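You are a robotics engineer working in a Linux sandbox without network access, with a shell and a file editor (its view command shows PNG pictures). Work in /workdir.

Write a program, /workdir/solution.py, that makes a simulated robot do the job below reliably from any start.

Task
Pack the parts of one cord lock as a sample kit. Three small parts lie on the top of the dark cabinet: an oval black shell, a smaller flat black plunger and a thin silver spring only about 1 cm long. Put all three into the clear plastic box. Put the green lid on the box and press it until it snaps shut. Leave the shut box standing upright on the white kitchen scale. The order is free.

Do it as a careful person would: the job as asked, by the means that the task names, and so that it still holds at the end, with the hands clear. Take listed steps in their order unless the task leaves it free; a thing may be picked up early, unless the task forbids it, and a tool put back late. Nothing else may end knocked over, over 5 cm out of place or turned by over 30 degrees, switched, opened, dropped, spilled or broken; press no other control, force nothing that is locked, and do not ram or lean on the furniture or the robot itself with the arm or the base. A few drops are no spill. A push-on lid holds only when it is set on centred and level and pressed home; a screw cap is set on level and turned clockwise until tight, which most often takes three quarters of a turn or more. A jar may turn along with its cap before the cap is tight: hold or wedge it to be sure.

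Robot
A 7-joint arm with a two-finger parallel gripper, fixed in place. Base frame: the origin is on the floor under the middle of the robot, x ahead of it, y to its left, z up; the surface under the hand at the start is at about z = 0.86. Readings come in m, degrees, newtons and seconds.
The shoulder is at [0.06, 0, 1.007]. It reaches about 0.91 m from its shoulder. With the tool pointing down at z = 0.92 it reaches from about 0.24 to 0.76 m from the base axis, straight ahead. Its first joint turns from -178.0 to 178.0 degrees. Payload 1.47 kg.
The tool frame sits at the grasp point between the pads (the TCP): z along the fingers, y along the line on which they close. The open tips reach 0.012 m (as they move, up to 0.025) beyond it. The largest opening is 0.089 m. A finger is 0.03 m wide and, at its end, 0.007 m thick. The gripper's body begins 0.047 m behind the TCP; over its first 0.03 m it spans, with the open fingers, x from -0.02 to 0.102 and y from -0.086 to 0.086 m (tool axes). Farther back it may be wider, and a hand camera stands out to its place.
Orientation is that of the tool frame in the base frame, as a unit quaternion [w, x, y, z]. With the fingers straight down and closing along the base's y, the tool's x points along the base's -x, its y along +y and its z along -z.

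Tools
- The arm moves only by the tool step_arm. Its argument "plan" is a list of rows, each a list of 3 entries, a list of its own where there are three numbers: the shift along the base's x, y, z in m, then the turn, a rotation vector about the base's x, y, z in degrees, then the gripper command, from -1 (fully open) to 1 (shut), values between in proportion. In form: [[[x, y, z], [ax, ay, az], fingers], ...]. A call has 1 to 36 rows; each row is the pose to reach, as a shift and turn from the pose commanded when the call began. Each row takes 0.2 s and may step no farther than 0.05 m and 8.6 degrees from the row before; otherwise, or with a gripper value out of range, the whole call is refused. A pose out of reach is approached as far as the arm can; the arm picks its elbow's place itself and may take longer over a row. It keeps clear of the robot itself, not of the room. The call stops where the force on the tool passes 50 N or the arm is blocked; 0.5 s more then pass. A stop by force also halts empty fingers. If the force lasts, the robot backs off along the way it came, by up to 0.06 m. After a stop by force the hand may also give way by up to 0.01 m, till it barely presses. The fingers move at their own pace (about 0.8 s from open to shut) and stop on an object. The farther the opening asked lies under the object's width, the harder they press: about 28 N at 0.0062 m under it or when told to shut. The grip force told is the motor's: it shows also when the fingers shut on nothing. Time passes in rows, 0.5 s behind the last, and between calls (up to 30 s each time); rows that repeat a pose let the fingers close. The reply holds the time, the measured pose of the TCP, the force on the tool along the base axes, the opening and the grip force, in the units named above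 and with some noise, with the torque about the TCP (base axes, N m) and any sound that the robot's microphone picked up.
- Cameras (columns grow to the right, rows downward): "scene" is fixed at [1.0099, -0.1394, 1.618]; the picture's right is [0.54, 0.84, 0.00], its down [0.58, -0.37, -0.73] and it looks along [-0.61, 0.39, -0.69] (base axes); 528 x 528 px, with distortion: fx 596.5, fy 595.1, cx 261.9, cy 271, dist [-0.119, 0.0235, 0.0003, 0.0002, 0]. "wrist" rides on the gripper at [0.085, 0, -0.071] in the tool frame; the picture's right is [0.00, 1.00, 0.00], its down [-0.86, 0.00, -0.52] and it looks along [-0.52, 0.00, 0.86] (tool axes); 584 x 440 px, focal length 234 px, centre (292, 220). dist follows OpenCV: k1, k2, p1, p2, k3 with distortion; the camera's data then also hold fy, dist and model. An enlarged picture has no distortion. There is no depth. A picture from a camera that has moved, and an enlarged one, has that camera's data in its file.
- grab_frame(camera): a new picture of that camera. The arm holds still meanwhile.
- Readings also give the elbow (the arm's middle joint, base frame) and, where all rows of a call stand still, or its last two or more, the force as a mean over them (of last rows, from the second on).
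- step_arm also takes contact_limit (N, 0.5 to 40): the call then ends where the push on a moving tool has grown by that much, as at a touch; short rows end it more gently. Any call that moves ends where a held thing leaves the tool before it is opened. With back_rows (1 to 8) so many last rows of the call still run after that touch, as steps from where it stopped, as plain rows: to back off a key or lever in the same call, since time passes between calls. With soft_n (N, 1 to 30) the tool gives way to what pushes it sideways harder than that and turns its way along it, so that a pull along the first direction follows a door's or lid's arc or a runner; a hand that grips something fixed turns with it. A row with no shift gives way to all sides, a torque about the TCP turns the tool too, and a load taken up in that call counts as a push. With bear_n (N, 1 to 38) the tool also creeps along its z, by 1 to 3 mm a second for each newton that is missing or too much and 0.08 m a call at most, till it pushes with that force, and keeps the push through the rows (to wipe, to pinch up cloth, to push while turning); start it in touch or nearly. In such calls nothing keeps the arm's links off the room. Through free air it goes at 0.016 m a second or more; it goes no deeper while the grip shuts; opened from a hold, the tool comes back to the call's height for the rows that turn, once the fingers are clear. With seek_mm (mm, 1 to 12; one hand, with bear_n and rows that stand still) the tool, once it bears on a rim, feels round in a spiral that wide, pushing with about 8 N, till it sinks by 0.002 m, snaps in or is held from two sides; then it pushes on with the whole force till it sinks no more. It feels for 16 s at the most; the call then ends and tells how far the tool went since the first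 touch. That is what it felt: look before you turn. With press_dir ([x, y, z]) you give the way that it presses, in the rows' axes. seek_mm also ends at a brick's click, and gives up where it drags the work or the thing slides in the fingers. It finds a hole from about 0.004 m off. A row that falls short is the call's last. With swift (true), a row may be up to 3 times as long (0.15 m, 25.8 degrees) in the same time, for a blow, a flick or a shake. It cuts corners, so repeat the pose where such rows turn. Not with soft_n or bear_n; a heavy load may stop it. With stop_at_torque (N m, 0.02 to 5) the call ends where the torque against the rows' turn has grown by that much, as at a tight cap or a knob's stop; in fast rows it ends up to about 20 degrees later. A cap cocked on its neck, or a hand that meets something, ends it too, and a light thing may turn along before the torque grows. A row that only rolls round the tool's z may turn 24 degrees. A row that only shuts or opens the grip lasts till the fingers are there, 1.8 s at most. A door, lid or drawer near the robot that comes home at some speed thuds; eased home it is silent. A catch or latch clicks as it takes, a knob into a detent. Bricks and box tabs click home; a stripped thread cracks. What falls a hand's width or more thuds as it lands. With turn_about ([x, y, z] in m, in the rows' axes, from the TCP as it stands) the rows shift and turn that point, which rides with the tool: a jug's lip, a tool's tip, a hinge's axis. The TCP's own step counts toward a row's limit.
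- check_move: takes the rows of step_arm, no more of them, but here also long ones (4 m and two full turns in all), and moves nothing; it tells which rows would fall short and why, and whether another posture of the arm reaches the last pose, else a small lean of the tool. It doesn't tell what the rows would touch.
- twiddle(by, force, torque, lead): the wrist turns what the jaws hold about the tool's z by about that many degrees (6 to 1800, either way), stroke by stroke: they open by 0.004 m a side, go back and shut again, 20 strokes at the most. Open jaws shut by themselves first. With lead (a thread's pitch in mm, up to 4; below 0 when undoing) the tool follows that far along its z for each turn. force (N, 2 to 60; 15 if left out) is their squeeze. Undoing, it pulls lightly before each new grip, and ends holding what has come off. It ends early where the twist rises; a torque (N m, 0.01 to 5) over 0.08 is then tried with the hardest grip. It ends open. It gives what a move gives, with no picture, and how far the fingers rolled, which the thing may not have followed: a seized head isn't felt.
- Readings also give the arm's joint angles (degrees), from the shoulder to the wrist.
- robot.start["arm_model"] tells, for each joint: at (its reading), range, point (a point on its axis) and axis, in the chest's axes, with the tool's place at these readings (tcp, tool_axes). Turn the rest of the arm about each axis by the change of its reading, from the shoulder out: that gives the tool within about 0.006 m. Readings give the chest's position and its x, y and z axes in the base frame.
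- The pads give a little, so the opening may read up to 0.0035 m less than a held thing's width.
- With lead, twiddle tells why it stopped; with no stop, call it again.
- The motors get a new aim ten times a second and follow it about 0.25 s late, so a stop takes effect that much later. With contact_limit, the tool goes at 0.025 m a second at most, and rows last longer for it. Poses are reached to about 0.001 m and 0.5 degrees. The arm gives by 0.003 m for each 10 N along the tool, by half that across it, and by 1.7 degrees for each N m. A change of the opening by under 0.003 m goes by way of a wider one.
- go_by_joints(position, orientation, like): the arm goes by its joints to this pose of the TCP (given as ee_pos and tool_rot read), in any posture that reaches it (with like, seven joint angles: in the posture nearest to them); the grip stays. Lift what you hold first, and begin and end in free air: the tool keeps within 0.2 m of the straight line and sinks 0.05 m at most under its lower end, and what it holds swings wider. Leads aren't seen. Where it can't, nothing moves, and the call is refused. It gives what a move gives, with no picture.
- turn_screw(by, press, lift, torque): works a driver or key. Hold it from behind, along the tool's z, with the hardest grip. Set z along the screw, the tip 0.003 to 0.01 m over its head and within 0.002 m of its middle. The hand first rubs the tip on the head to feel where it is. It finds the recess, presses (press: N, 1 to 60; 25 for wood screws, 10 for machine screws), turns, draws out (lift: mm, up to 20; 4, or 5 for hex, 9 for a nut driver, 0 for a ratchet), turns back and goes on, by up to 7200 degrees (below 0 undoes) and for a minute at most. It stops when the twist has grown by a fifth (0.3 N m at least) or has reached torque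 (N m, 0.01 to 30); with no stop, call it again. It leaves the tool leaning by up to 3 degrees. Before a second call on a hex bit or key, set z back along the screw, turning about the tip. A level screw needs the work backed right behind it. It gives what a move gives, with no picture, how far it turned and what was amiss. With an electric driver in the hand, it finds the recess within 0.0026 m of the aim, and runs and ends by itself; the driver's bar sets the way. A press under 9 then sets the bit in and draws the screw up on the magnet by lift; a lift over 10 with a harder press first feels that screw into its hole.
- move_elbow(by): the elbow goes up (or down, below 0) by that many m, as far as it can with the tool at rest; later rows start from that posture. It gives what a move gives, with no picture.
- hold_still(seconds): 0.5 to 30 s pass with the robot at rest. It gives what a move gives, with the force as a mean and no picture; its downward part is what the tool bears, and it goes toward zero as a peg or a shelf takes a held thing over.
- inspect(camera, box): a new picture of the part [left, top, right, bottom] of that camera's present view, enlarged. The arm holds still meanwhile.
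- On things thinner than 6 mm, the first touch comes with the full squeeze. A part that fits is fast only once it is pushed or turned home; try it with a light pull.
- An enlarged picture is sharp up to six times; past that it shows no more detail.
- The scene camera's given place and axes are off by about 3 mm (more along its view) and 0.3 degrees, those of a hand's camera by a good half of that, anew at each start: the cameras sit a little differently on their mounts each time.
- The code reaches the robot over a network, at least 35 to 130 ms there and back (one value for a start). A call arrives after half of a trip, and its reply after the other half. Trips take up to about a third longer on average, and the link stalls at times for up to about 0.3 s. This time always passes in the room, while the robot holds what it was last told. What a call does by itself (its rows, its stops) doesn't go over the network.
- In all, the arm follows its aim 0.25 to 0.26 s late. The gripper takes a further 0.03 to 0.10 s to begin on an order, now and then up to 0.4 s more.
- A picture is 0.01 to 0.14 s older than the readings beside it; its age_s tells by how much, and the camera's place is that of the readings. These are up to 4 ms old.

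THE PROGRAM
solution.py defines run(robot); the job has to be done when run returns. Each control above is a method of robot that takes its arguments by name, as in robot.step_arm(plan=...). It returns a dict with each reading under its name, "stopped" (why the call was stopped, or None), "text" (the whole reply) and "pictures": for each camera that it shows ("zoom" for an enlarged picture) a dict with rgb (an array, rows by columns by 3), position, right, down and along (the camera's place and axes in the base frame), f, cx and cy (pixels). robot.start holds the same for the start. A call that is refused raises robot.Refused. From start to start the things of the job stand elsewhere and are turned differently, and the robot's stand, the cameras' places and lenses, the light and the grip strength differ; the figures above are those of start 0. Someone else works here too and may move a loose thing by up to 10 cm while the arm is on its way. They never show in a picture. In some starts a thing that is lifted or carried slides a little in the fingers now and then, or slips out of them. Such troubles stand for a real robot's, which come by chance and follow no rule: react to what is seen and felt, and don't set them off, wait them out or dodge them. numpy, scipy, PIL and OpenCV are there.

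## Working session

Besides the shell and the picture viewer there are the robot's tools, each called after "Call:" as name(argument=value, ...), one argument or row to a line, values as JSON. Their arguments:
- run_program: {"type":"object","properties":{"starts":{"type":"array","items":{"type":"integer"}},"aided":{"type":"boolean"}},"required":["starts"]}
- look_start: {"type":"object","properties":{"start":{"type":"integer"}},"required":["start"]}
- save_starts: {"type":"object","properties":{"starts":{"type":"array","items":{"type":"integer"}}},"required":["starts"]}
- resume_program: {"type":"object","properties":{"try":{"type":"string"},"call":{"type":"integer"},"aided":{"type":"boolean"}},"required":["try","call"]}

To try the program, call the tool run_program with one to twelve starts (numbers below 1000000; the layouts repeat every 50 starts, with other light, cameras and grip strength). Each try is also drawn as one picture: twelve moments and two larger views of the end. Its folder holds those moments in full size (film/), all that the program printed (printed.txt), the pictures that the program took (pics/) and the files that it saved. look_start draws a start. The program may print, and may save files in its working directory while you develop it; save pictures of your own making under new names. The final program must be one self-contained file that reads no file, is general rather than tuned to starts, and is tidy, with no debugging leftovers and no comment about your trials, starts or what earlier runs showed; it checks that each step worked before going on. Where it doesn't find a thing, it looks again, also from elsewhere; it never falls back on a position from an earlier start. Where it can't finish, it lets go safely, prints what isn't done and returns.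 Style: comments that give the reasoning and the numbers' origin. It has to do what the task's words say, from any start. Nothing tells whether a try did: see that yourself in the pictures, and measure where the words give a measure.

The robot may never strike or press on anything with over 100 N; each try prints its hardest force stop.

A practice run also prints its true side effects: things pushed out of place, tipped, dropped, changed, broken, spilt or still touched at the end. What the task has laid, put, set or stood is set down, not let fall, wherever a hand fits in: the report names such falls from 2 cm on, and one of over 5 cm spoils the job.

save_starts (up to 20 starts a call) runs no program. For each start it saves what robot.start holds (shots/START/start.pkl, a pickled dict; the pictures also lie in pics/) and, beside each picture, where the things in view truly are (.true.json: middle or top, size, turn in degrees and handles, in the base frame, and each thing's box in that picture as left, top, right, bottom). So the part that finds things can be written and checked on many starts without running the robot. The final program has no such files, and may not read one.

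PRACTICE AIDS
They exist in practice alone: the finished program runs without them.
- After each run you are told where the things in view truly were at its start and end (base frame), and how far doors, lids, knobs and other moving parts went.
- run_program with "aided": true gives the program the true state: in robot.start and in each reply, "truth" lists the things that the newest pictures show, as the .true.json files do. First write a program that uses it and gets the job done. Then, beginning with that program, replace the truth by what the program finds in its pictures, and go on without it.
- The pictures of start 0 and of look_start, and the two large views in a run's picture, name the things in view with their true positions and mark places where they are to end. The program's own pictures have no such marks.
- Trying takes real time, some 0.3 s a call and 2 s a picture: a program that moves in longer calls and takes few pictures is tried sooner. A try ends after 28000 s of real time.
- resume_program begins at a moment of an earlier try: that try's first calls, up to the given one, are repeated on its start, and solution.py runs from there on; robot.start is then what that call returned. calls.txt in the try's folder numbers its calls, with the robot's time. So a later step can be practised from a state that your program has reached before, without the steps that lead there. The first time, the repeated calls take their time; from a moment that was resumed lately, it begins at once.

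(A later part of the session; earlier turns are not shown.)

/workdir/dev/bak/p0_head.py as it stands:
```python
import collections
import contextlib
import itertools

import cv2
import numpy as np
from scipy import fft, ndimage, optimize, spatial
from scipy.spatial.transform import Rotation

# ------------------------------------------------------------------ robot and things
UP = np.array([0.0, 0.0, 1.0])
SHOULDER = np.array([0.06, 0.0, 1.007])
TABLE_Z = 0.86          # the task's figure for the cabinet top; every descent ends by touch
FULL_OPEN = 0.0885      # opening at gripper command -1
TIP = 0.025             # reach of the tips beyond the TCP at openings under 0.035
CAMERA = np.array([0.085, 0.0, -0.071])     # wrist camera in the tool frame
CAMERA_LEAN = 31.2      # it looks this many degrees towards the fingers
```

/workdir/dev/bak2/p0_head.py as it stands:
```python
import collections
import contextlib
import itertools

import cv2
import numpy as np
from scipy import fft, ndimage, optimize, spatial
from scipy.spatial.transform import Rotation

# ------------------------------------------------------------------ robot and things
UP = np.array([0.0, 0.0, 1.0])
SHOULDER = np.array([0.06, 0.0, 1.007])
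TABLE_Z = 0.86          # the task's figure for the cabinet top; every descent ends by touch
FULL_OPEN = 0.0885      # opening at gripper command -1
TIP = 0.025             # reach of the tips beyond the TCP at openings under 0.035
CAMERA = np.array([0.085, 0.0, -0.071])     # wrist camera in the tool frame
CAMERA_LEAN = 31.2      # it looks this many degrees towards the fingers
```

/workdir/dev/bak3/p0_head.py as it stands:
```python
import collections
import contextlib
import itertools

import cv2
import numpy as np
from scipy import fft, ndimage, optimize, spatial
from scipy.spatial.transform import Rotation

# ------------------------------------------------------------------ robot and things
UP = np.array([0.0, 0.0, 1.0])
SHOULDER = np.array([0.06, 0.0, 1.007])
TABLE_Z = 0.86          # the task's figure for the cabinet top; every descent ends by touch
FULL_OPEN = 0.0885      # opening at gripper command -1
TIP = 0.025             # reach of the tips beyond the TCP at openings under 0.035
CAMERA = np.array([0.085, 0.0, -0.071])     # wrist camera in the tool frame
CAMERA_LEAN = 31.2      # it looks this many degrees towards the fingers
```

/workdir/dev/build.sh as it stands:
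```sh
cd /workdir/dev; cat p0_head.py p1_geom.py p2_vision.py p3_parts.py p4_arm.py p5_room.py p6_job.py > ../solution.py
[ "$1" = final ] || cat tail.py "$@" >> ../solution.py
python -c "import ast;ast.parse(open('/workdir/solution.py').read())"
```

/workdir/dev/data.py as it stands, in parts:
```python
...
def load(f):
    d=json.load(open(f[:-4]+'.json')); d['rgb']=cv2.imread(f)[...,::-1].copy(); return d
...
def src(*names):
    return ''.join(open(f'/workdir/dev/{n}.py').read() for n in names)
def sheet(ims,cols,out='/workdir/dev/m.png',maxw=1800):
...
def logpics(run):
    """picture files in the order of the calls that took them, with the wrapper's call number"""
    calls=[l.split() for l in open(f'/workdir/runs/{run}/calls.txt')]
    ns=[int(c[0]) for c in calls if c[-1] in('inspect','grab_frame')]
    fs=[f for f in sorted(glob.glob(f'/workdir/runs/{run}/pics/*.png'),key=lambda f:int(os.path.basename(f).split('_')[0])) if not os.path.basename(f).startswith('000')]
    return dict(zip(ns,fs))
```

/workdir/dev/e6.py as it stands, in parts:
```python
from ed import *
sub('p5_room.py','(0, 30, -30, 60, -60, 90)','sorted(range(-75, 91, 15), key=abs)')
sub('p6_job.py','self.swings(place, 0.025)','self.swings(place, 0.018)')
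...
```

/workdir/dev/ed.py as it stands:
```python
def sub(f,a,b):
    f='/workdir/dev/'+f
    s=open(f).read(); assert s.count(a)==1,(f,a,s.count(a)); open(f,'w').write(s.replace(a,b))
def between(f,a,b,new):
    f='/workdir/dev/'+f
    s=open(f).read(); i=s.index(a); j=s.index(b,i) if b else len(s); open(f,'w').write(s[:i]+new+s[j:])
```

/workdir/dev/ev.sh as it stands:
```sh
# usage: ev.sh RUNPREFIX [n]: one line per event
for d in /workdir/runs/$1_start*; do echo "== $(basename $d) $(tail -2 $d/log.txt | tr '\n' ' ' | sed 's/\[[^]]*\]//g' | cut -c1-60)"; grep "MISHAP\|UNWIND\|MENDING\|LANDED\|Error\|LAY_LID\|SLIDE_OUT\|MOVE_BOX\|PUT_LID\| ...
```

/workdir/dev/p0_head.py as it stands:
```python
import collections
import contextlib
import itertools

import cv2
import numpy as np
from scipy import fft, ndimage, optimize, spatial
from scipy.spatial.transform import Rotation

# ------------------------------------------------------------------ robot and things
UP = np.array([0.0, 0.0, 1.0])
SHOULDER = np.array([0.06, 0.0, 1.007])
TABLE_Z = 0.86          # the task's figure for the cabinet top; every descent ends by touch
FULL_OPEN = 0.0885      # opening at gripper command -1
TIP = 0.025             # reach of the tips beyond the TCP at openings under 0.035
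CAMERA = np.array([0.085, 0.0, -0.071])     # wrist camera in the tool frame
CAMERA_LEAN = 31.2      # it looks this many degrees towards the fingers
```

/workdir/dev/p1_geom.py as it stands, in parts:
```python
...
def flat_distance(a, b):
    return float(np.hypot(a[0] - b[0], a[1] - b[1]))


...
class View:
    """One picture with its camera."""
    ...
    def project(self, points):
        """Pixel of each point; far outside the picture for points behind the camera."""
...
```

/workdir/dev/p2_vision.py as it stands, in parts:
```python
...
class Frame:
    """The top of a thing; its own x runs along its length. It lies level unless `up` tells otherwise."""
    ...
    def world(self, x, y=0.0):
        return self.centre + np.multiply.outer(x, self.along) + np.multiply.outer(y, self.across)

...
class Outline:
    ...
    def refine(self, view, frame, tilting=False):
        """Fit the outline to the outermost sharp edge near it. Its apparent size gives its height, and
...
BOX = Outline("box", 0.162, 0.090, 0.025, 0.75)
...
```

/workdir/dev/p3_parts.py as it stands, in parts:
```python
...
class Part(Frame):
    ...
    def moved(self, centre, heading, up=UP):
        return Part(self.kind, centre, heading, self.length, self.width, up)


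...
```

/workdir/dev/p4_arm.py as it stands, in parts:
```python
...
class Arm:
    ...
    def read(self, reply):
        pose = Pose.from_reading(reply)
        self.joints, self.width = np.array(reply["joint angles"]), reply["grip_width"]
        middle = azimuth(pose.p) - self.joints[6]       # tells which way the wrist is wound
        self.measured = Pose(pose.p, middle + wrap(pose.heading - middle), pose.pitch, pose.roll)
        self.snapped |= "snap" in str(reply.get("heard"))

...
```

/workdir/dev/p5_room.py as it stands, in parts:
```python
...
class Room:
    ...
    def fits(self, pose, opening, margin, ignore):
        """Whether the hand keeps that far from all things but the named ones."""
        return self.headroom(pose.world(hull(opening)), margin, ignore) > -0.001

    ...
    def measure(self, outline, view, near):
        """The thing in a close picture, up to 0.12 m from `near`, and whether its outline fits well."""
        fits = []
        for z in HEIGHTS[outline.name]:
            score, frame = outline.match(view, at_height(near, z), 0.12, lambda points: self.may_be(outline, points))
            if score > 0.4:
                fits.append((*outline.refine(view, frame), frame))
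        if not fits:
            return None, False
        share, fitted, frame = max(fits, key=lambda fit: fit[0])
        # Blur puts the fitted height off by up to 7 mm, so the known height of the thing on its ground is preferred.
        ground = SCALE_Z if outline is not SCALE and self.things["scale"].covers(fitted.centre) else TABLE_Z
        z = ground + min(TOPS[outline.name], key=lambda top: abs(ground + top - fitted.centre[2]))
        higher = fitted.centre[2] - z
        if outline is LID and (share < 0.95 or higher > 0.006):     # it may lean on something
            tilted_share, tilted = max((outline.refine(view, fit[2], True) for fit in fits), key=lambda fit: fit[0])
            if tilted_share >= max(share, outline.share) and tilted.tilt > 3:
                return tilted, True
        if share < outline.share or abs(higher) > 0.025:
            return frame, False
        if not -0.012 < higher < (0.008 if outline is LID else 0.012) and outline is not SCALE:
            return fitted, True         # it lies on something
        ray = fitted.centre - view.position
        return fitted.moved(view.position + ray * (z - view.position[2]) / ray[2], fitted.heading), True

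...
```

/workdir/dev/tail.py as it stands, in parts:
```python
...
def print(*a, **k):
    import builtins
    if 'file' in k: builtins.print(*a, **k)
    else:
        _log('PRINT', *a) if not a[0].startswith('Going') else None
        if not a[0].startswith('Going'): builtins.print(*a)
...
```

```bash
cd /workdir/dev && python - <<'E'
from ed import *
sub('p5_room.py','''            if score > 0.4:
                fits.append((*outline.refine(view, frame), frame))
''','''            # Where an end is hidden or faint the match may have slid lengthwise, farther than the fit reaches.
            for along in (0.0, 0.009, -0.009, 0.018, -0.018) * (score > 0.4):
                start = frame.moved(frame.world(along), frame.heading)
                fits.append((*outline.refine(view, start), start))
                if outline is not BOX or fits[-1][0] > 0.9:
                    break
''')
E
cat > t_m2.py <<'E'
# all close pictures in which the box was refined: new measure against the truth in the log
import sys,re,os,glob; sys.path.insert(0,'/workdir/dev')
from data import *
exec(src('p0_head','p1_geom','p2_vision','p3_parts','p4_arm','p5_room'))
class R(Room):
    def __init__(s): s.things={}; s.cabinet=Frame([0,0,0],0,9,9)
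bad=0;N=0
for d in sys.argv[1:]:
    run=os.path.basename(d); L=logpics(run); room=R(); done=set(); out=[]
    for l in open(d+'/log.txt'):
        m=re.search(r'refine (\w+) ([\d.]+) \(([-\d.]+),([-\d.]+),([\d.]+)\) h([-\d.]+).*along ([-\d.]+) across ([-\d.]+) yaw ([-\d.]+) tilt (\d+) z \[([\d.]+), ([\d.]+)',l)
        if not m: continue
        name=m.group(1); s,x,y,z,h,a,c,yaw,tilt,z0,z1=map(float,m.groups()[1:]); n=int(l[1:4])
        t=Frame([x,y,z1-0.002],h).world(-a/1000,-c/1000)
        if name=='scale' and 'scale' not in room.things and s>.5: room.things['scale']=Frame(t,h,.22,.17)
        if name!='box' or n in done or n not in L or 'wrist' in L[n] or 'scale' not in room.things: continue
        done.add(n); v=View(load(L[n])); u,w=v.project(t)
        if not(150<u<434 and 100<w<340): continue
        f,good=room.measure(BOX,v,t); N+=1
        e=flat_distance(f.centre,t)*1000 if f else -1
        if not good or e>5: out.append(f'{n}:{"g" if good else "X"}{e:.0f}')
    print(run,len(done),out,flush=True)
print(N)
E
python t_m2.py ../runs/069_start35
```

```text
069_start35 80 ['150:X23', '188:X23', '240:X23', '274:X5', '290:X14', '316:X12', '380:X23', '382:X91']
60
```

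```bash
cd /workdir/dev && cat > t_m3.py <<'E'
import sys,re,os,glob; sys.path.insert(0,'/workdir/dev')
from data import *
exec(src('p0_head','p1_geom','p2_vision','p3_parts','p4_arm','p5_room'))
L=logpics('069_start35'); ims=[]
T=Frame([.275,.490,.9375],1,.162,.09)
for n in (150,188,274,290):
    v=View(load(L[n])); im=v.rgb.copy()
    print(n,[round(BOX.refine(v,T.moved(T.world(a),1))[0],2) for a in np.arange(-.018,.019,.003)])
    s,f=BOX.refine(v,T); u,w=v.project(f.world(BOX.points.real,BOX.points.imag))
    for a,b in zip(u,w): cv2.circle(im,(int(a),int(b)),1,(255,0,0),-1)
    ims.append(im)
sheet(ims,2)
E
python t_m3.py
```

```text
150 [np.float64(0.48), np.float64(0.54), np.float64(0.53), np.float64(0.7), np.float64(0.7), np.float64(0.7), np.float64(0.7), np.float64(0.54), np.float64(0.4), np.float64(0.5), np.float64(0.53), np.float64(0.73), np.float64(0.71)]
188 [np.float64(0.43), np.float64(0.53), np.float64(0.5), np.float64(0.69), np.float64(0.7), np.float64(0.7), np.float64(0.7), np.float64(0.54), np.float64(0.43), np.float64(0.56), np.float64(0.56), np.float64(0.75), np.float64(0.74)]
274 [np.float64(0.64), np.float64(0.72), np.float64(0.66), np.float64(0.65), np.float64(0.67), np.float64(0.98), np.float64(0.98), np.float64(0.98), np.float64(0.9), np.float64(0.53), np.float64(0.52), np.float64(0.51), np.float64(0.56)]
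290 [np.float64(0.44), np.float64(0.57), np.float64(0.52), np.float64(0.72), np.float64(0.72), np.float64(0.71), np.float64(0.54), np.float64(0.57), np.float64(0.65), np.float64(0.7), np.float64(0.62), np.float64(0.66), np.float64(0.56)]
```

View /workdir/dev/m.png

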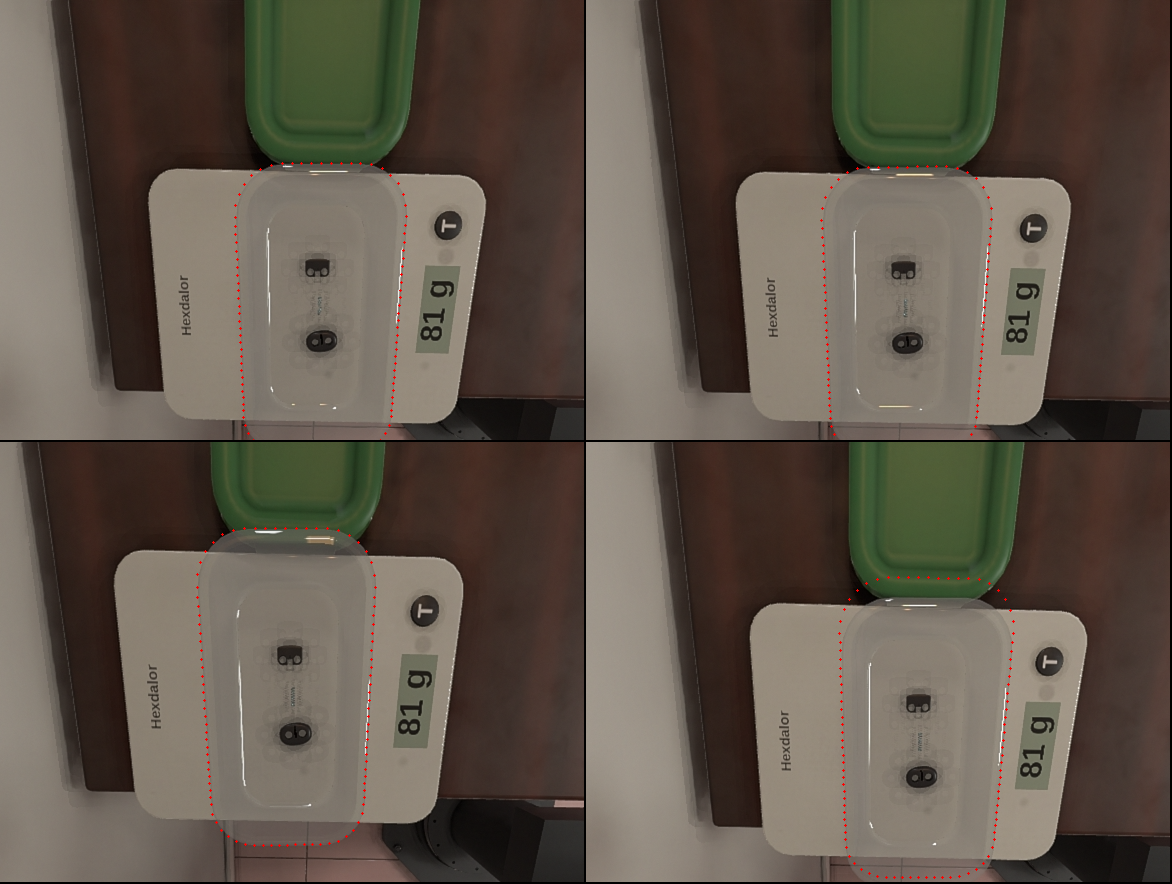

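```bash
cd /workdir/dev && sed -i 's/for along in (0.0, 0.009, -0.009, 0.018, -0.018) \* (score > 0.4):/for along in (0.0, 0.006, -0.006, 0.012, -0.012, 0.018, -0.018) * (score > 0.4):/' p5_room.py && cat > t_m4.py <<'E'
import sys,re,os,glob; sys.path.insert(0,'/workdir/dev')
from data import *
ok=[];bad=[]
for d in sorted(glob.glob('/workdir/runs/0[4-6]*_start*')):
    run=os.path.basename(d)
    try: L=logpics(run); ls=open(d+'/log.txt').readlines()
    except Exception: continue
    best={}
    for l in ls:
        m=re.search(r'refine box ([\d.]+) .*along ([-\d.]+) across ([-\d.]+) yaw ([-\d.]+) tilt (\d+)',l)
        if not m: continue
        n=int(l[1:4])
        if n not in L or 'wrist' in L[n]: continue
        s,a,c,y,t=map(float,m.groups())
        if s>best.get(n,(0,))[0]: best[n]=(s,np.hypot(a,c),run,n,t)
    for v in best.values(): (ok if v[1]<7 else bad).append(v)
s=np.array([v[0] for v in ok]); print(len(s),np.percentile(s,[0.5,1,2,5,10,50]))
print([ (v[0],v[2],v[3]) for v in ok if v[0]<.85 and '069_start35' not in v[2]])
print([(v[0],round(v[1]),v[2],v[3]) for v in bad if v[0]>.66 and '069_start35' not in v[2]])
E
python t_m4.py; python t_m2.py ../runs/069_start35
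```

```text
1204 [0.6203 0.67   0.75   0.8315 0.93   0.98  ]
[(0.62, '048_start19', 43), (0.78, '048_start19', 45), (0.78, '048_start20', 55), (0.81, '048_start20', 84), (0.75, '048_start20', 124), (0.56, '048_start26', 25), (0.77, '048_start26', 43), (0.76, '048_start26', 49), (0.82, '048_start26', 51), (0.7, '048_start26', 57), (0.69, '048_start26', 59), (0.82, '048_start26', 65), (0.76, '048_start26', 79), (0.8, '048_start26', 81), (0.75, '048_start26', 87), (0.71, '048_start26', 89), (0.8, '048_start26', 95), (0.7, '048_start26', 101), (0.84, '048_start26', 103), (0.56, '048_start29', 45), (0.83, '048_start29', 67), (0.75, '048_start29', 81), (0.75, '048_start29', 83), (0.58, '048_start29', 85), (0.76, '048_start29', 87), (0.79, '048_start3', 29), (0.67, '048_start3', 45), (0.44, '048_start31', 27), (0.79, '048_start31', 29), (0.82, '048_start31', 43), (0.47, '048_start32', 41), (0.79, '052_start25', 58), (0.78, '056_start20', 31), (0.78, '056_start20', 172), (0.78, '056_start20', 193), (0.79, '056_start21', 172), (0.78, '056_start21', 222), (0.78, '056_start21', 226), (0.78, '059_start79', 275), (0.82, '059_start79', 281), (0.64, '059_start79', 301), (0.8, '060_start30', 378), (0.61, '060_start34', 183), (0.7, '060_start34', 218), (0.75, '062_start20', 205), (0.78, '062_start20', 246), (0.66, '062_start30', 294), (0.68, '062_start30', 296), (0.66, '062_start30', 300), (0.8, '062_start30', 302), (0.75, '062_start30', 317), (0.81, '062_start30', 319), (0.79, '062_start30', 337), (0.78, '062_start30', 354), (0.83, '063_start8', 95), (0.78, '067_start18', 260), (0.69, '067_start19', 269), (0.75, '067_start21', 158)]
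[]
069_start35 80 ['150:X23', '188:X23', '240:X12', '290:X12', '316:X9', '380:X23', '382:X91']
60
```

```bash
cd /workdir/dev && time python t_m2.py ../runs/{062_start30,060_start34,056_start20,056_start21,059_start79,067_start19,067_start21,067_start18,048_start26,048_start29}; awk -F'[][ ]+' '$2>=28 && $2<=215' ../runs/069_start31/log.txt | grep -v "JOINTS\|match\|refine\|CHECK" | cut -c1-150 | head -90
```

```text
062_start30 19 ['296:X7', '300:X40']
060_start34 24 []
056_start20 13 []
056_start21 19 []
059_start79 16 []
067_start19 13 ['269:X1']
067_start21 12 []
067_start18 16 []
048_start26 25 ['43:g6', '49:X6', '51:g6', '57:X11', '59:g6', '65:g6', '79:g6', '81:g6', '87:g6', '89:g6', '95:g6', '101:X11', '103:g6']
048_start29 17 ['81:X3']
161
[ 29  59.5]   parts [plunger (0.2226,0.4864,0.8630) h78.1 16.6x11.9 err along -2.8 across 0.8 yaw -3.9 ]
[ 29  59.5]   place (0.6351,0.2370,0.9200) h314.8 162.0x90.0 0.115
[ 29  59.5] MOVE_BOX 
[ 33  72.7]   grip 0.0000 -> 0.007
[ 36  84.7]   feel 0.0 xy err 0.5 at (0.6055,0.2070,0.9240) h134.5 p0.1 r6.3 w 0.007
[ 37  86.3]   grip 0.0300 -> 0.03
[ 42  97.0]   parts [spring (0.3308,0.5507,0.8630) h76.7 12.8x4.0 err along -1.8 across 1.8 yaw -0.3 ]
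[ 44 100.4]   parts [shell (0.3045,0.2328,0.8630) h-138.7 22.2x15.4 err along 3.4 across -1.4 yaw -1.7 ]
[ 46 103.5]   parts [plunger (0.2227,0.4865,0.8630) h78.5 16.7x12.1 err along -2.7 across 0.8 yaw -3.5 ]
[ 46 103.5]   place stay 0.113
[ 46 103.5] PACK shell
[ 46 103.5]   part_grip (0.3045,0.2328,0.8850) h41.3 p0.0 r0.0 open 0.031 skew 0
[ 48 114.8]   feel 0.1 xy err 0.7 at (0.3047,0.2335,0.8851) h41.6 p0.1 r-0.1 w 0.0309
[ 49 116.5]   grip 0.0000 -> 0.015
[ 53 131.1]   feel 1.3 xy err 0.8 at (0.6507,0.2201,0.8911) h44.6 p8.0 r-0.2 w 0.015
[ 54 132.6]   grip 0.0220 -> 0.0225
[ 59 141.8]   parts [spring (0.3312,0.5507,0.8630) h76.4 12.9x4.0 err along -1.7 across 1.5 yaw -0.6 ]
[ 61 144.2]   parts [plunger (0.2229,0.4865,0.8630) h77.2 16.7x12.1 err along -2.7 across 0.5 yaw -4.8 ]
[ 61 144.2]   place stay 0.113
[ 61 144.2] PACK plunger
[ 61 144.2]   part_grip (0.2229,0.4865,0.8850) h77.2 p0.0 r0.0 open 0.028 skew 0
[ 63 153.9]   feel 0.2 xy err 0.6 at (0.2224,0.4868,0.8852) h77.0 p0.2 r-0.1 w 0.0283
[ 64 155.5]   grip 0.0000 -> 0.012
[ 68 170.9]   feel 1.3 xy err 0.8 at (0.6148,0.2559,0.8911) h44.6 p8.1 r0.2 w 0.0115
[ 69 172.4]   grip 0.0185 -> 0.0188
[ 74 181.6]   parts [spring (0.3312,0.5507,0.8630) h76.6 12.9x4.0 err along -1.7 across 1.5 yaw -0.4 ]
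[ 74 181.6]   place stay 0.112
[ 74 181.6] PACK spring
[ 74 181.6]   part_grip (0.3214,0.5530,0.8850) h-13.4 p0.0 r0.0 open 0.022 skew -90
[ 76 191.3]   feel 0.3 xy err 1.3 at (0.3216,0.5517,0.8853) h-13.2 p0.1 r-0.0 w 0.0219
[ 77 193.0]   grip 0.0000 -> 0.0118
[ 82 210.6]   feel 1.2 xy err 0.5 at (0.6327,0.2377,0.8910) h44.3 p8.0 r-0.2 w 0.0118
[ 83 212.2]   grip 0.0188 -> 0.0187
[ 86 217.3] MOVE_BOX 
[ 90 227.6]   grip 0.0000 -> 0.0072
[ 91 229.1]   TRUTH moved cord lock shell [0.654, 0.223, 0.868] -> [0.655, 0.223, 0.882] 41.0 0
[ 91 229.1]   TRUTH moved cord lock plunger [0.618, 0.258, 0.866] -> [0.618, 0.258, 0.88] 44.0 0
[ 91 229.1]   TRUTH moved small spring [0.646, 0.252, 0.865] -> [0.647, 0.252, 0.88] 47.0 90
[ 92 233.7]   TRUTH moved cord lock shell [0.655, 0.223, 0.882] -> [0.597, 0.369, 0.874] 176.0 34
[ 92 233.7]   TRUTH moved cord lock plunger [0.618, 0.258, 0.88] -> [0.604, 0.308, 0.871] -114.0 34
[ 92 233.7]   TRUTH moved small spring [0.647, 0.252, 0.88] -> [0.606, 0.345, 0.867] -174.0 169
[ 93 235.2]   TRUTH moved cord lock shell [0.597, 0.369, 0.874] -> [0.607, 0.394, 0.89] -171.0 9
[ 93 235.2]   TRUTH moved cord lock plunger [0.604, 0.308, 0.871] -> [0.633, 0.336, 0.887] -85.0 8
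[ 93 235.2]   TRUTH moved small spring [0.606, 0.345, 0.867] -> [0.624, 0.374, 0.886] -159.0 144
[ 94 244.0]   TRUTH moved cord lock shell [0.607, 0.394, 0.89] -> [0.445, 0.545, 0.893] -148.0 9
[ 94 244.0]   TRUTH moved cord lock plunger [0.633, 0.336, 0.887] -> [0.492, 0.502, 0.891] -62.0 9
[ 94 244.0]   TRUTH moved small spring [0.624, 0.374, 0.886] -> [0.469, 0.533, 0.89] -135.0 144
[ 95 247.7]   TRUTH moved cord lock shell [0.445, 0.545, 0.893] -> [0.452, 0.552, 0.885] -148.0 0
[ 95 247.7]   TRUTH moved cord lock plunger [0.492, 0.502, 0.891] -> [0.499, 0.509, 0.884] -60.0 0
[ 95 247.7]   TRUTH moved small spring [0.469, 0.533, 0.89] -> [0.476, 0.541, 0.883] -135.0 135
[ 95 247.7]   feel 18.9 xy err 0.2 at (0.4217,0.4871,0.9609) h134.8 p-0.0 r6.0 w 0.0072
[ 96 249.4]   grip 0.0300 -> 0.0303
[101 257.6] contents {'shell', 'plunger'}
[103 261.1]   parts
[105 262.9]   parts
[107 264.9]   parts
[109 267.9]   parts
[111 271.0]   parts
[113 274.6]   parts
[115 277.9]   parts
[117 282.3]   parts
[119 285.5]   parts
[121 289.9]   parts
[123 293.4]   parts
[125 296.5]   parts
[127 302.1]   parts
[129 308.0]   parts
[131 314.6]   parts
[133 321.2]   parts
[135 325.9]   parts
[137 328.6]   parts
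[139 331.9]   parts
[141 334.9]   parts
[143 337.5]   parts
[145 341.3]   parts
[147 343.9]   parts
[149 347.1]   parts
[151 350.7]   parts
[153 354.9]   parts
[155 357.7]   parts
[157 361.4]   parts
[159 366.0]   parts
[161 368.4]   parts
[163 371.6]   parts
[165 377.0]   parts
[167 381.1]   parts
[169 385.9]   parts
[171 391.1]   parts
[173 395.5]   parts
[175 400.7]   parts
real	0m23.476s
user	0m23.022s
sys	0m0.488s
```

```bash
cd /workdir/dev && bash build.sh
```

```text
(no output)
```

Call:
run_program(
  starts=[35,38,39,100,101,102,103,104,105,106,107,108],
  aided=true,
)

```text
start 35: the program ran to its end; ended at 467 s after 198 calls; force stops 0; side effects: none; picture: runs/070_start35/film.png
truly, at the start (base frame, m): cord lock shell middle [0.339, 0.279, 0.863], turned -151.0 degrees; spare lidded box middle [0.442, 0.239, 0.89], turned 88.0 degrees; cord lock plunger middle [0.531, 0.385, 0.862], turned -86.0 degrees; kitchen scale pan top [0.278, 0.508, 0.878], turned 0.0 degrees; kitchen scale middle [0.278, 0.49, 0.869], turned 0.0 degrees; kitchen scale tare button middle [0.333, 0.404, 0.879], slid to -0.0 (shut 0.0, open 0.002)
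truly, at the end (base frame, m): spare lidded box middle [0.275, 0.493, 0.908], turned 0.0 degrees; lid middle [0.275, 0.493, 0.939], turned 0.0 degrees; kitchen scale tare button middle [0.333, 0.404, 0.879], slid to -0.0 (shut 0.0, open 0.002); kitchen scale middle [0.278, 0.49, 0.869], turned 0.0 degrees
truly, parts that move: kitchen scale tare button slides from 0 (shut) to 2 (open) mm: -0 at the start, -0 to -0 on the way, -0 at the end; left cabinet drawer slides from 0 (shut) to 320 (open) mm: 0 at the start, 0 to 0 on the way, 0 at the end; middle cabinet drawer slides from 0 (shut) to 320 (open) mm: 0 at the start, 0 to 0 on the way, 0 at the end
Done: the three parts are in the shut box, which stands on the scale.

start 38: the program ran to its end; ended at 288 s after 119 calls; force stops 0; side effects: none; picture: runs/070_start38/film.png
truly, at the start (base frame, m): cord lock shell middle [0.416, 0.341, 0.863], turned -28.0 degrees; spare lidded box middle [0.547, 0.536, 0.89], turned -173.0 degrees; cord lock plunger middle [0.32, 0.291, 0.862], turned -160.0 degrees; kitchen scale pan top [0.351, 0.558, 0.878], turned 0.0 degrees; kitchen scale tare button middle [0.406, 0.454, 0.879], slid to -0.0 (shut 0.0, open 0.002); kitchen scale middle [0.351, 0.54, 0.869], turned 0.0 degrees; left cabinet drawer middle [0.376, 0.332, 0.735], slid to 0.0 (shut 0.0, open 0.32); lid middle [0.661, 0.25, 0.878], turned 90.0 degrees
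truly, at the end (base frame, m): cord lock shell middle [0.375, 0.536, 0.885], turned -95.0 degrees; spare lidded box middle [0.352, 0.538, 0.908], turned 0.0 degrees; lid middle [0.352, 0.538, 0.937], turned 0.0 degrees; kitchen scale tare button middle [0.406, 0.454, 0.879], slid to -0.0 (shut 0.0, open 0.002); kitchen scale middle [0.351, 0.54, 0.869], turned 0.0 degrees
truly, parts that move: kitchen scale tare button slides from 0 (shut) to 2 (open) mm: -0 at the start, -0 to -0 on the way, -0 at the end; left cabinet drawer slides from 0 (shut) to 320 (open) mm: 0 at the start, 0 to 0 on the way, 0 at the end; middle cabinet drawer slides from 0 (shut) to 320 (open) mm: 0 at the start, 0 to 0 on the way, 0 at the end; right cabinet drawer slides from 0 (shut) to 320 (open) mm: 0 at the start, 0 to 0 on the way, 0 at the end
Done: the three parts are in the shut box, which stands on the scale.

start 39: the program ran to its end; ended at 379 s after 167 calls; force stops 0; side effects: none; picture: runs/070_start39/film.png
truly, at the start (base frame, m): cord lock shell middle [0.37, 0.198, 0.863], turned -44.0 degrees; spare lidded box middle [0.701, -0.138, 0.89], turned 112.0 degrees; cord lock plunger middle [0.336, 0.076, 0.862], turned 160.0 degrees; kitchen scale pan top [0.658, 0.22, 0.878], turned -90.0 degrees; kitchen scale tare button middle [0.554, 0.165, 0.879], slid to -0.0 (shut 0.0, open 0.002); kitchen scale middle [0.64, 0.22, 0.869], turned -90.0 degrees; lid middle [0.35, -0.09, 0.878], turned 0.0 degrees
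truly, at the end (base frame, m): cord lock shell middle [0.639, 0.242, 0.885], turned 178.0 degrees; spare lidded box middle [0.641, 0.218, 0.908], turned -90.0 degrees; cord lock plunger middle [0.639, 0.192, 0.884], turned 0.0 degrees; kitchen scale pan top [0.658, 0.22, 0.878], turned -90.0 degrees; lid middle [0.641, 0.218, 0.937], turned 90.0 degrees; kitchen scale tare button middle [0.554, 0.165, 0.879], slid to -0.0 (shut 0.0, open 0.002); kitchen scale middle [0.64, 0.22, 0.869], turned -90.0 degrees; left cabinet drawer middle [0.432, 0.224, 0.735], slid to 0.0 (shut 0.0, open 0.32)
truly, parts that move: kitchen scale tare button slides from 0 (shut) to 2 (open) mm: -0 at the start, -0 to -0 on the way, -0 at the end; left cabinet drawer slides from 0 (shut) to 320 (open) mm: 0 at the start, 0 to 0 on the way, 0 at the end; middle cabinet drawer slides from 0 (shut) to 320 (open) mm: 0 at the start, 0 to 0 on the way, 0 at the end; right cabinet drawer slides from 0 (shut) to 320 (open) mm: 0 at the start, 0 to 0 on the way, 0 at the end
Done: the three parts are in the shut box, which stands on the scale.

start 100: the program ran to its end; ended at 253 s after 106 calls; force stops 0; side effects: none; picture: runs/070_start100/film.png
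truly, at the start (base frame, m): cord lock shell middle [0.32, 0.202, 0.863], turned 152.0 degrees; spare lidded box middle [0.639, 0.226, 0.89], turned 142.0 degrees; cord lock plunger middle [0.424, 0.358, 0.862], turned 102.0 degrees; kitchen scale pan top [0.478, 0.523, 0.878], turned -45.0 degrees; kitchen scale tare button middle [0.443, 0.411, 0.879], slid to -0.0 (shut 0.0, open 0.002); kitchen scale middle [0.465, 0.51, 0.869], turned -45.0 degrees; lid middle [0.479, 0.086, 0.878], turned 45.0 degrees; left cabinet drawer middle [0.289, 0.393, 0.735], slid to 0.0 (shut 0.0, open 0.32)
truly, at the end (base frame, m): lid middle [0.462, 0.509, 0.939], turned 135.0 degrees; kitchen scale tare button middle [0.443, 0.411, 0.879], slid to -0.0 (shut 0.0, open 0.002); kitchen scale middle [0.465, 0.51, 0.869], turned -45.0 degrees; left cabinet drawer middle [0.289, 0.393, 0.735], slid to 0.0 (shut 0.0, open 0.32)
truly, parts that move: kitchen scale tare button slides from 0 (shut) to 2 (open) mm: -0 at the start, -0 to -0 on the way, -0 at the end; left cabinet drawer slides from 0 (shut) to 320 (open) mm: 0 at the start, 0 to 0 on the way, 0 at the end; middle cabinet drawer slides from 0 (shut) to 320 (open) mm: 0 at the start, 0 to 0 on the way, 0 at the end; right cabinet drawer slides from 0 (shut) to 320 (open) mm: 0 at the start, 0 to 0 on the way, 0 at the end
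Done: the three parts are in the shut box, which stands on the scale.

start 101: the program ran to its end; ended at 281 s after 120 calls; force stops 0; side effects: none; picture: runs/070_start101/film.png
truly, at the start (base frame, m): cord lock shell middle [0.538, 0.202, 0.863], turned 9.0 degrees; spare lidded box middle [0.664, 0.385, 0.89], turned 32.0 degrees; cord lock plunger middle [0.524, 0.283, 0.862], turned -142.0 degrees; kitchen scale pan top [0.387, 0.508, 0.878], turned 0.0 degrees
truly, at the end (base frame, m): spare lidded box middle [0.392, 0.485, 0.908], turned 0.0 degrees; lid middle [0.392, 0.485, 0.939], turned 0.0 degrees; kitchen scale tare button middle [0.442, 0.404, 0.879], slid to -0.0 (shut 0.0, open 0.002); kitchen scale middle [0.387, 0.49, 0.869], turned 0.0 degrees; left cabinet drawer middle [0.376, 0.283, 0.735], slid to 0.0 (shut 0.0, open 0.32)
truly, parts that move: kitchen scale tare button slides from 0 (shut) to 2 (open) mm: -0 at the start, -0 to -0 on the way, -0 at the end; left cabinet drawer slides from 0 (shut) to 320 (open) mm: 0 at the start, 0 to 0 on the way, 0 at the end; middle cabinet drawer slides from 0 (shut) to 320 (open) mm: 0 at the start, 0 to 0 on the way, 0 at the end; right cabinet drawer slides from 0 (shut) to 320 (open) mm: 0 at the start, 0 to 0 on the way, 0 at the end
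Done: the three parts are in the shut box, which stands on the scale.

start 102: the program ran to its end; ended at 270 s after 116 calls; force stops 0; side effects: none; picture: runs/070_start102/film.png
truly, at the start (base frame, m): cord lock shell middle [0.509, -0.535, 0.863], turned -139.0 degrees; spare lidded box middle [0.505, -0.7, 0.89], turned 53.0 degrees; cord lock plunger middle [0.328, -0.303, 0.862], turned -61.0 degrees; kitchen scale pan top [0.608, -0.346, 0.878], turned -90.0 degrees; kitchen scale tare button middle [0.504, -0.401, 0.879], slid to -0.0 (shut 0.0, open 0.002); lid middle [0.3, -0.656, 0.878], turned 0.0 degrees
truly, at the end (base frame, m): spare lidded box middle [0.592, -0.345, 0.908], turned 90.0 degrees; cord lock plunger middle [0.599, -0.317, 0.884], turned 0.0 degrees; lid middle [0.592, -0.345, 0.939], turned 90.0 degrees; kitchen scale middle [0.59, -0.346, 0.869], turned -90.0 degrees; kitchen scale tare button middle [0.504, -0.401, 0.879], slid to -0.0 (shut 0.0, open 0.002); left cabinet drawer middle [0.382, -0.326, 0.735], slid to 0.0 (shut 0.0, open 0.32)
truly, parts that move: kitchen scale tare button slides from 0 (shut) to 2 (open) mm: -0 at the start, -0 to -0 on the way, -0 at the end; left cabinet drawer slides from 0 (shut) to 320 (open) mm: 0 at the start, 0 to 0 on the way, 0 at the end; middle cabinet drawer slides from 0 (shut) to 320 (open) mm: 0 at the start, 0 to 0 on the way, 0 at the end; right cabinet drawer slides from 0 (shut) to 320 (open) mm: 0 at the start, 0 to 0 on the way, 0 at the end
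Done: the three parts are in the shut box, which stands on the scale.

start 103: the program ran to its end; ended at 307 s after 130 calls; force stops 0; side effects: none; picture: runs/070_start103/film.png
truly, at the start (base frame, m): cord lock shell middle [0.428, 0.394, 0.863], turned 27.0 degrees; spare lidded box middle [0.633, 0.252, 0.89], turned 107.0 degrees; cord lock plunger middle [0.54, 0.348, 0.862], turned -131.0 degrees; kitchen scale pan top [0.439, 0.562, 0.878], turned -45.0 degrees; lid middle [0.441, 0.125, 0.878], turned 45.0 degrees
truly, at the end (base frame, m): spare lidded box middle [0.426, 0.549, 0.908], turned 135.0 degrees; lid middle [0.426, 0.549, 0.939], turned 135.0 degrees; kitchen scale tare button middle [0.405, 0.45, 0.879], slid to -0.0 (shut 0.0, open 0.002); kitchen scale middle [0.427, 0.549, 0.869], turned -45.0 degrees; left cabinet drawer middle [0.289, 0.393, 0.735], slid to 0.0 (shut 0.0, open 0.32)
truly, parts that move: kitchen scale tare button slides from 0 (shut) to 2 (open) mm: -0 at the start, -0 to -0 on the way, -0 at the end; left cabinet drawer slides from 0 (shut) to 320 (open) mm: 0 at the start, 0 to 0 on the way, 0 at the end; middle cabinet drawer slides from 0 (shut) to 320 (open) mm: 0 at the start, 0 to 0 on the way, 0 at the end; right cabinet drawer slides from 0 (shut) to 320 (open) mm: 0 at the start, 0 to 0 on the way, 0 at the end
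Done: the three parts are in the shut box, which stands on the scale.

start 104: the program ran to its end; ended at 328 s after 139 calls; force stops 0; side effects: none; picture: runs/070_start104/film.png
truly, at the start (base frame, m): cord lock shell middle [0.765, 0.264, 0.863], turned 152.0 degrees; spare lidded box middle [0.573, 0.622, 0.89], turned 51.0 degrees; cord lock plunger middle [0.475, 0.275, 0.862], turned -81.0 degrees; kitchen scale pan top [0.371, 0.558, 0.878], turned 0.0 degrees
truly, at the end (base frame, m): spare lidded box middle [0.374, 0.542, 0.908], turned 0.0 degrees; lid middle [0.374, 0.543, 0.939], turned -180.0 degrees; kitchen scale tare button middle [0.426, 0.454, 0.879], slid to -0.0 (shut 0.0, open 0.002); kitchen scale middle [0.371, 0.54, 0.869], turned 0.0 degrees; left cabinet drawer middle [0.376, 0.332, 0.735], slid to 0.0 (shut 0.0, open 0.32)
truly, parts that move: kitchen scale tare button slides from 0 (shut) to 2 (open) mm: -0 at the start, -0 to -0 on the way, -0 at the end; left cabinet drawer slides from 0 (shut) to 320 (open) mm: 0 at the start, 0 to 0 on the way, 0 at the end; middle cabinet drawer slides from 0 (shut) to 320 (open) mm: 0 at the start, 0 to 0 on the way, 0 at the end; right cabinet drawer slides from 0 (shut) to 320 (open) mm: 0 at the start, 0 to 0 on the way, 0 at the end
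Done: the three parts are in the shut box, which stands on the scale.

start 105: the program ran to its end; ended at 333 s after 137 calls; force stops 0; side effects: none; picture: runs/070_start105/film.png
truly, at the start (base frame, m): cord lock shell middle [0.107, 0.481, 0.863], turned -97.0 degrees; spare lidded box middle [0.626, 0.412, 0.89], turned -61.0 degrees; cord lock plunger middle [0.261, 0.527, 0.862], turned -73.0 degrees; kitchen scale pan top [0.322, 0.68, 0.878], turned -45.0 degrees; kitchen scale tare button middle [0.287, 0.567, 0.879], slid to -0.0 (shut 0.0, open 0.002); lid middle [0.323, 0.243, 0.878], turned 45.0 degrees; kitchen scale middle [0.309, 0.667, 0.869], turned -45.0 degrees; left cabinet drawer middle [0.147, 0.535, 0.735], slid to 0.0 (shut 0.0, open 0.32)
truly, at the end (base frame, m): cord lock shell middle [0.322, 0.638, 0.885], turned -137.0 degrees; spare lidded box middle [0.298, 0.655, 0.908], turned -45.0 degrees; cord lock plunger middle [0.287, 0.681, 0.884], turned -85.0 degrees; lid middle [0.298, 0.655, 0.937], turned 135.0 degrees; kitchen scale tare button middle [0.287, 0.567, 0.879], slid to -0.0 (shut 0.0, open 0.002); kitchen scale middle [0.309, 0.667, 0.869], turned -45.0 degrees; left cabinet drawer middle [0.147, 0.535, 0.735], slid to 0.0 (shut 0.0, open 0.32)
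truly, parts that move: kitchen scale tare button slides from 0 (shut) to 2 (open) mm: -0 at the start, -0 to -0 on the way, -0 at the end; left cabinet drawer slides from 0 (shut) to 320 (open) mm: 0 at the start, 0 to 0 on the way, 0 at the end; middle cabinet drawer slides from 0 (shut) to 320 (open) mm: 0 at the start, 0 to 0 on the way, 0 at the end; right cabinet drawer slides from 0 (shut) to 320 (open) mm: 0 at the start, 0 to 0 on the way, 0 at the end
Done: the three parts are in the shut box, which stands on the scale.

start 106: the program ran to its end; ended at 286 s after 126 calls; force stops 0; side effects: none; picture: runs/070_start106/film.png
truly, at the start (base frame, m): cord lock shell middle [0.367, 0.399, 0.863], turned -102.0 degrees; spare lidded box middle [0.541, 0.496, 0.89], turned 115.0 degrees; cord lock plunger middle [0.255, 0.394, 0.862], turned -83.0 degrees; kitchen scale pan top [0.277, 0.558, 0.878], turned 0.0 degrees; kitchen scale tare button middle [0.332, 0.454, 0.879], slid to -0.0 (shut 0.0, open 0.002); kitchen scale middle [0.277, 0.54, 0.869], turned 0.0 degrees; lid middle [0.587, 0.25, 0.878], turned 90.0 degrees
truly, at the end (base frame, m): spare lidded box middle [0.279, 0.535, 0.908], turned 0.0 degrees; lid middle [0.279, 0.535, 0.937], turned 0.0 degrees; kitchen scale tare button middle [0.332, 0.454, 0.879], slid to -0.0 (shut 0.0, open 0.002); kitchen scale middle [0.277, 0.54, 0.869], turned 0.0 degrees
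truly, parts that move: kitchen scale tare button slides from 0 (shut) to 2 (open) mm: -0 at the start, -0 to -0 on the way, -0 at the end; left cabinet drawer slides from 0 (shut) to 320 (open) mm: 0 at the start, 0 to 0 on the way, 0 at the end; middle cabinet drawer slides from 0 (shut) to 320 (open) mm: 0 at the start, 0 to 0 on the way, 0 at the end
Done: the three parts are in the shut box, which stands on the scale.

start 107: the program ran to its end; ended at 309 s after 124 calls; force stops 0; side effects: none; picture: runs/070_start107/film.png
truly, at the start (base frame, m): cord lock shell middle [0.346, 0.122, 0.863], turned -53.0 degrees; spare lidded box middle [0.695, -0.122, 0.89], turned 72.0 degrees; cord lock plunger middle [0.438, 0.073, 0.862], turned -126.0 degrees; kitchen scale pan top [0.658, 0.207, 0.878], turned -90.0 degrees
truly, at the end (base frame, m): spare lidded box middle [0.639, 0.205, 0.908], turned 90.0 degrees; lid middle [0.639, 0.205, 0.939], turned 91.0 degrees; kitchen scale tare button middle [0.554, 0.152, 0.879], slid to -0.0 (shut 0.0, open 0.002); kitchen scale middle [0.64, 0.207, 0.869], turned -90.0 degrees; left cabinet drawer middle [0.432, 0.224, 0.735], slid to 0.0 (shut 0.0, open 0.32)
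truly, parts that move: kitchen scale tare button slides from 0 (shut) to 2 (open) mm: -0 at the start, -0 to -0 on the way, -0 at the end; middle cabinet drawer slides from 0 (shut) to 320 (open) mm: 0 at the start, 0 to 0 on the way, 0 at the end; right cabinet drawer slides from 0 (shut) to 320 (open) mm: 0 at the start, 0 to 0 on the way, 0 at the end; left cabinet drawer slides from 0 (shut) to 320 (open) mm: 0 at the start, 0 to 0 on the way, 0 at the end
Done: the three parts are in the shut box, which stands on the scale.

start 108: the program ran to its end; ended at 342 s after 153 calls; force stops 0; side effects: none; picture: runs/070_start108/film.png
truly, at the start (base frame, m): cord lock shell middle [0.437, 0.432, 0.863], turned 57.0 degrees; spare lidded box middle [0.659, 0.484, 0.89], turned 14.0 degrees; cord lock plunger middle [0.445, 0.193, 0.862], turned -106.0 degrees; kitchen scale pan top [0.32, 0.597, 0.878], turned 0.0 degrees
truly, at the end (base frame, m): spare lidded box middle [0.318, 0.583, 0.908], turned 0.0 degrees; kitchen scale pan top [0.32, 0.597, 0.878], turned 0.0 degrees; lid middle [0.318, 0.583, 0.939], turned 0.0 degrees; kitchen scale tare button middle [0.375, 0.493, 0.879], slid to -0.0 (shut 0.0, open 0.002); kitchen scale middle [0.32, 0.579, 0.869], turned 0.0 degrees
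truly, parts that move: kitchen scale tare button slides from 0 (shut) to 2 (open) mm: -0 at the start, -0 to -0 on the way, -0 at the end; middle cabinet drawer slides from 0 (shut) to 320 (open) mm: 0 at the start, 0 to 0 on the way, 0 at the end; left cabinet drawer slides from 0 (shut) to 320 (open) mm: 0 at the start, 0 to 0 on the way, 0 at the end; right cabinet drawer slides from 0 (shut) to 320 (open) mm: 0 at the start, 0 to 0 on the way, 0 at the end
Done: the three parts are in the shut box, which stands on the scale.
```

```bash
cd /workdir/runs && for d in 070_start*; do echo "$d $(grep -h 'HEARD' $d/log.txt | sed 's/.*HEARD//' | tr '\n' '|' | cut -c1-120) $(grep -A8 PRESS_LID $d/log.txt | grep feel | tail -2 | awk '{for(i=1;i<=NF;i++) if($i=="feel") printf "%s ", $(i+1)}') $(grep 'refine lid' $d/log.txt | tail -1 | sed 's/.*tilt//') $(grep -c PUSH_LID $d/log.txt)"; done; bash ../dev/ev.sh 070 300 | grep -v "^==" | grep "!"
```

```text
070_start100  snap| -2.0   0 z [0.93, 0.947] 1
070_start101  snap| -2.0   0 z [0.93, 0.947] 1
070_start102  snap| -2.1   0 z [0.93, 0.947] 1
070_start103  snap| -2.1   0 z [0.93, 0.947] 1
070_start104  snap| -2.0   0 z [0.93, 0.947] 1
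070_start105  snap| -3.3   0 z [0.929, 0.946] 1
070_start106  snap| -3.1   0 z [0.929, 0.946] 1
070_start107  snap| -2.1   0 z [0.93, 0.947] 1
070_start108  snap| -2.1   0 z [0.93, 0.947] 1
070_start35  snap| -2.3   0 z [0.93, 0.947] 1
070_start38  snap| -2.8   0 z [0.929, 0.946] 1
070_start39  thud| snap| -2.8   0 z [0.929, 0.946] 1
29 MOVE_BOX ; 51 ! row 4: slip; 124 PUT_LID ; (+1 repeats)
66 MOVE_BOX ; 90 PUT_LID ; 91 ! row 8: slip; (+1 repeats)
14 MENDING [ 38. -59. 23. 116. 22. 88. 1.]; 16 MENDING [ 93. -47. 6. 117. -13. 84. 33.]; 30 ! the cabinet was not found; 58 MOVE_BOX ; 138 PUT_LID ; (+5 repeats)
31 MOVE_BOX ; 111 PUT_LID ; 112 ! row 17: slip; 132 ! the lid lies upside down; 139 ASIDE ; 152 UNWIND [ 46. -30. -7. 129. -4. 69. 4.]; 183 PUT_LID ; (+1 repeats)
35 MOVE_BOX ; 85 ! row 13: slip; 131 PUT_LID ; 132 ! row 5: slip; 144 UNWIND [-147. 62. 157. 138. -27. 91. 31.]; 152 PUT_LID ; (+1 repeats)
```

```bash
cd /workdir/runs && python - <<'E'
import glob,re,collections
D=collections.defaultdict(list)
for d in sorted(glob.glob('0[4-7]*_start*')):
    try: t=open(d+'/log.txt').read()
    except: continue
    if 'PRINT Done' not in t: continue
    m=re.findall(r'refine lid.* z \[([\d.]+), ([\d.]+)\]',t)
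    if m: D[int(d.split('start')[1])%50].append(m[-1][0][-2:] if len(m[-1][0])==5 else '30')
print('; '.join(f'{k}:'+','.join(v) for k,v in sorted(D.items())))
E
grep -v "match\|JOINTS" 070_start102/log.txt | head -30 | cut -c1-150
```

```text
0:29,30; 1:30,29,30; 2:30,30; 3:30,29,30; 4:29,30; 5:30,29; 6:30,29,29; 7:29,30,30; 8:30,30; 9:30; 10:30,29; 11:30,29; 12:30; 13:30,30; 14:30,30; 15:30,29; 16:29,30; 17:30,29; 18:29; 19:29,30; 20:30,30; 21:29,30,30; 22:30,29,29; 23:30,29,30; 24:30,30; 25:29; 26:30,30,29; 27:29,30,29; 28:30,30; 29:29,29,30; 30:29,29,30; 31:29,30; 32:30,29; 33:29,29; 34:30,29,30; 35:30,30; 36:30,29; 37:29; 38:30,29; 39:29,29
[  3   6.7] cabinet (0.4800,-0.6150,0.8600) h269.5 920.0x520.0
[  7  14.5] cabinet (0.4800,-0.6150,0.8600) h270.2 920.0x520.0
[  7  14.5] clutter 0.92 381 [(20, 5), (25, 0), (25, 5), (25, 10), (30, 0), (30, 5), (30, 10), (35, 0), (35, 5), (40, -10), (40, -5), (45, -10), (45, 
[  9  18.1]   refine scale 0.92 (0.5894,-0.3439,0.8789) h0.1 220.0x170.0  err along -0.6 across 2.1 yaw 0.1 tilt 0 z [0.86, 0.878]
[ 11  21.7]   refine box 1.00 (0.5053,-0.6982,0.9215) h53.1 162.0x90.0  err along 1.7 across 0.8 yaw 0.1 tilt 0 z [0.86, 0.921]
[ 13  26.4]   parts [plunger (0.3280,-0.3014,0.8630) h118.8 17.2x12.6 err along 1.4 across -0.8 yaw -0.2 ]
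[ 15  29.6]   parts [plunger (0.3251,-0.3014,0.8630) h110.3 17.2x12.3 err along 2.5 across 2.1 yaw -8.7 t]
[ 17  33.3]   parts [spring (0.3422,-0.4370,0.8630) h45.0 13.6x4.7 err along 1.6 across 1.3 yaw 0.0 ti] [plunger (0.3278,-0.3005,0.8630) h123.4 17.8x1
[ 19  36.8]   parts [spring (0.3428,-0.4376,0.8630) h-135.1 13.2x3.7 err along -1.6 across -0.4 yaw -0.1]
[ 21  40.2]   parts [plunger (0.3280,-0.3015,0.8630) h122.0 17.5x12.7 err along 1.2 across -0.8 yaw 3.0 t]
[ 23  43.5]   parts [plunger (0.3257,-0.3017,0.8630) h121.9 17.5x12.0 err along 2.3 across 1.2 yaw 2.9 ti]
[ 25  47.1]   parts [spring (0.3421,-0.4373,0.8630) h48.0 13.7x4.8 err along 1.3 across 1.1 yaw 3.0 ti] [plunger (0.3276,-0.3008,0.8630) h121.8 17.3x1
[ 27  50.5]   parts [shell (0.5087,-0.5338,0.8630) h-136.8 22.2x15.7 err along -0.6 across -1.1 yaw 2.2 ]
[ 29  54.0]   parts [shell (0.5097,-0.5335,0.8630) h-136.8 22.5x15.8 err along -1.6 across -0.6 yaw 2.2 ]
[ 31  57.4]   parts [plunger (0.3283,-0.3015,0.8630) h119.9 17.4x12.9 err along 1.2 across -1.0 yaw 0.9 t]
[ 31  57.4]   place None None
[ 31  57.4] MOVE_BOX 
[ 33  65.9]   CHECK box
[ 33  65.9]   refine box 0.62 (0.5031,-0.6978,0.9245) h53.1 162.0x90.0  err along 0.6 across 2.8 yaw 0.1 tilt 0 z [0.86, 0.921]
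[ 35  70.8]   grip 0.0000 -> 0.0084
[ 39  91.3]   feel 3.0 xy err 0.8 at (0.5455,-0.3446,0.9450) h-89.9 p-0.2 r-6.0 w 0.0071
[ 40  93.0]   grip 0.0300 -> 0.0302
[ 43  98.1]   refine box 0.38 (0.6248,-0.2155,0.8838) h0.2 162.0x90.0  err along 37.1 across 129.4 yaw 0.2 tilt 0 z [0.878, 0.939]
[ 43  98.1]   refine box 0.44 (0.6173,-0.2156,0.8841) h0.2 162.0x90.0  err along 29.7 across 129.3 yaw 0.2 tilt 0 z [0.878, 0.939]
[ 43  98.1]   refine box 0.42 (0.6116,-0.2157,0.8844) h0.2 162.0x90.0  err along 23.9 across 129.2 yaw 0.2 tilt 0 z [0.878, 0.939]
[ 43  98.1]   refine box 0.39 (0.6206,-0.2156,0.8840) h0.2 162.0x90.0  err along 33.1 across 129.3 yaw 0.2 tilt 0 z [0.878, 0.939]
[ 43  98.1]   refine box 0.42 (0.6171,-0.2156,0.8841) h0.1 162.0x90.0  err along 29.4 across 129.3 yaw 0.1 tilt 0 z [0.878, 0.939]
[ 43  98.1]   refine box 0.54 (0.6511,-0.2155,0.8838) h0.1 162.0x90.0  err along 63.3 across 129.4 yaw 0.1 tilt 0 z [0.878, 0.939]
[ 43  98.1]   refine box 0.41 (0.6017,-0.2158,0.8845) h0.1 162.0x90.0  err along 13.9 across 129.2 yaw 0.1 tilt 0 z [0.878, 0.939]
[ 43  98.1]   refine box 0.97 (0.5883,-0.3435,0.9395) h90.1 162.0x90.0  err along 1.5 across -0.3 yaw 0.1 tilt 0 z [0.878, 0.939]
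```

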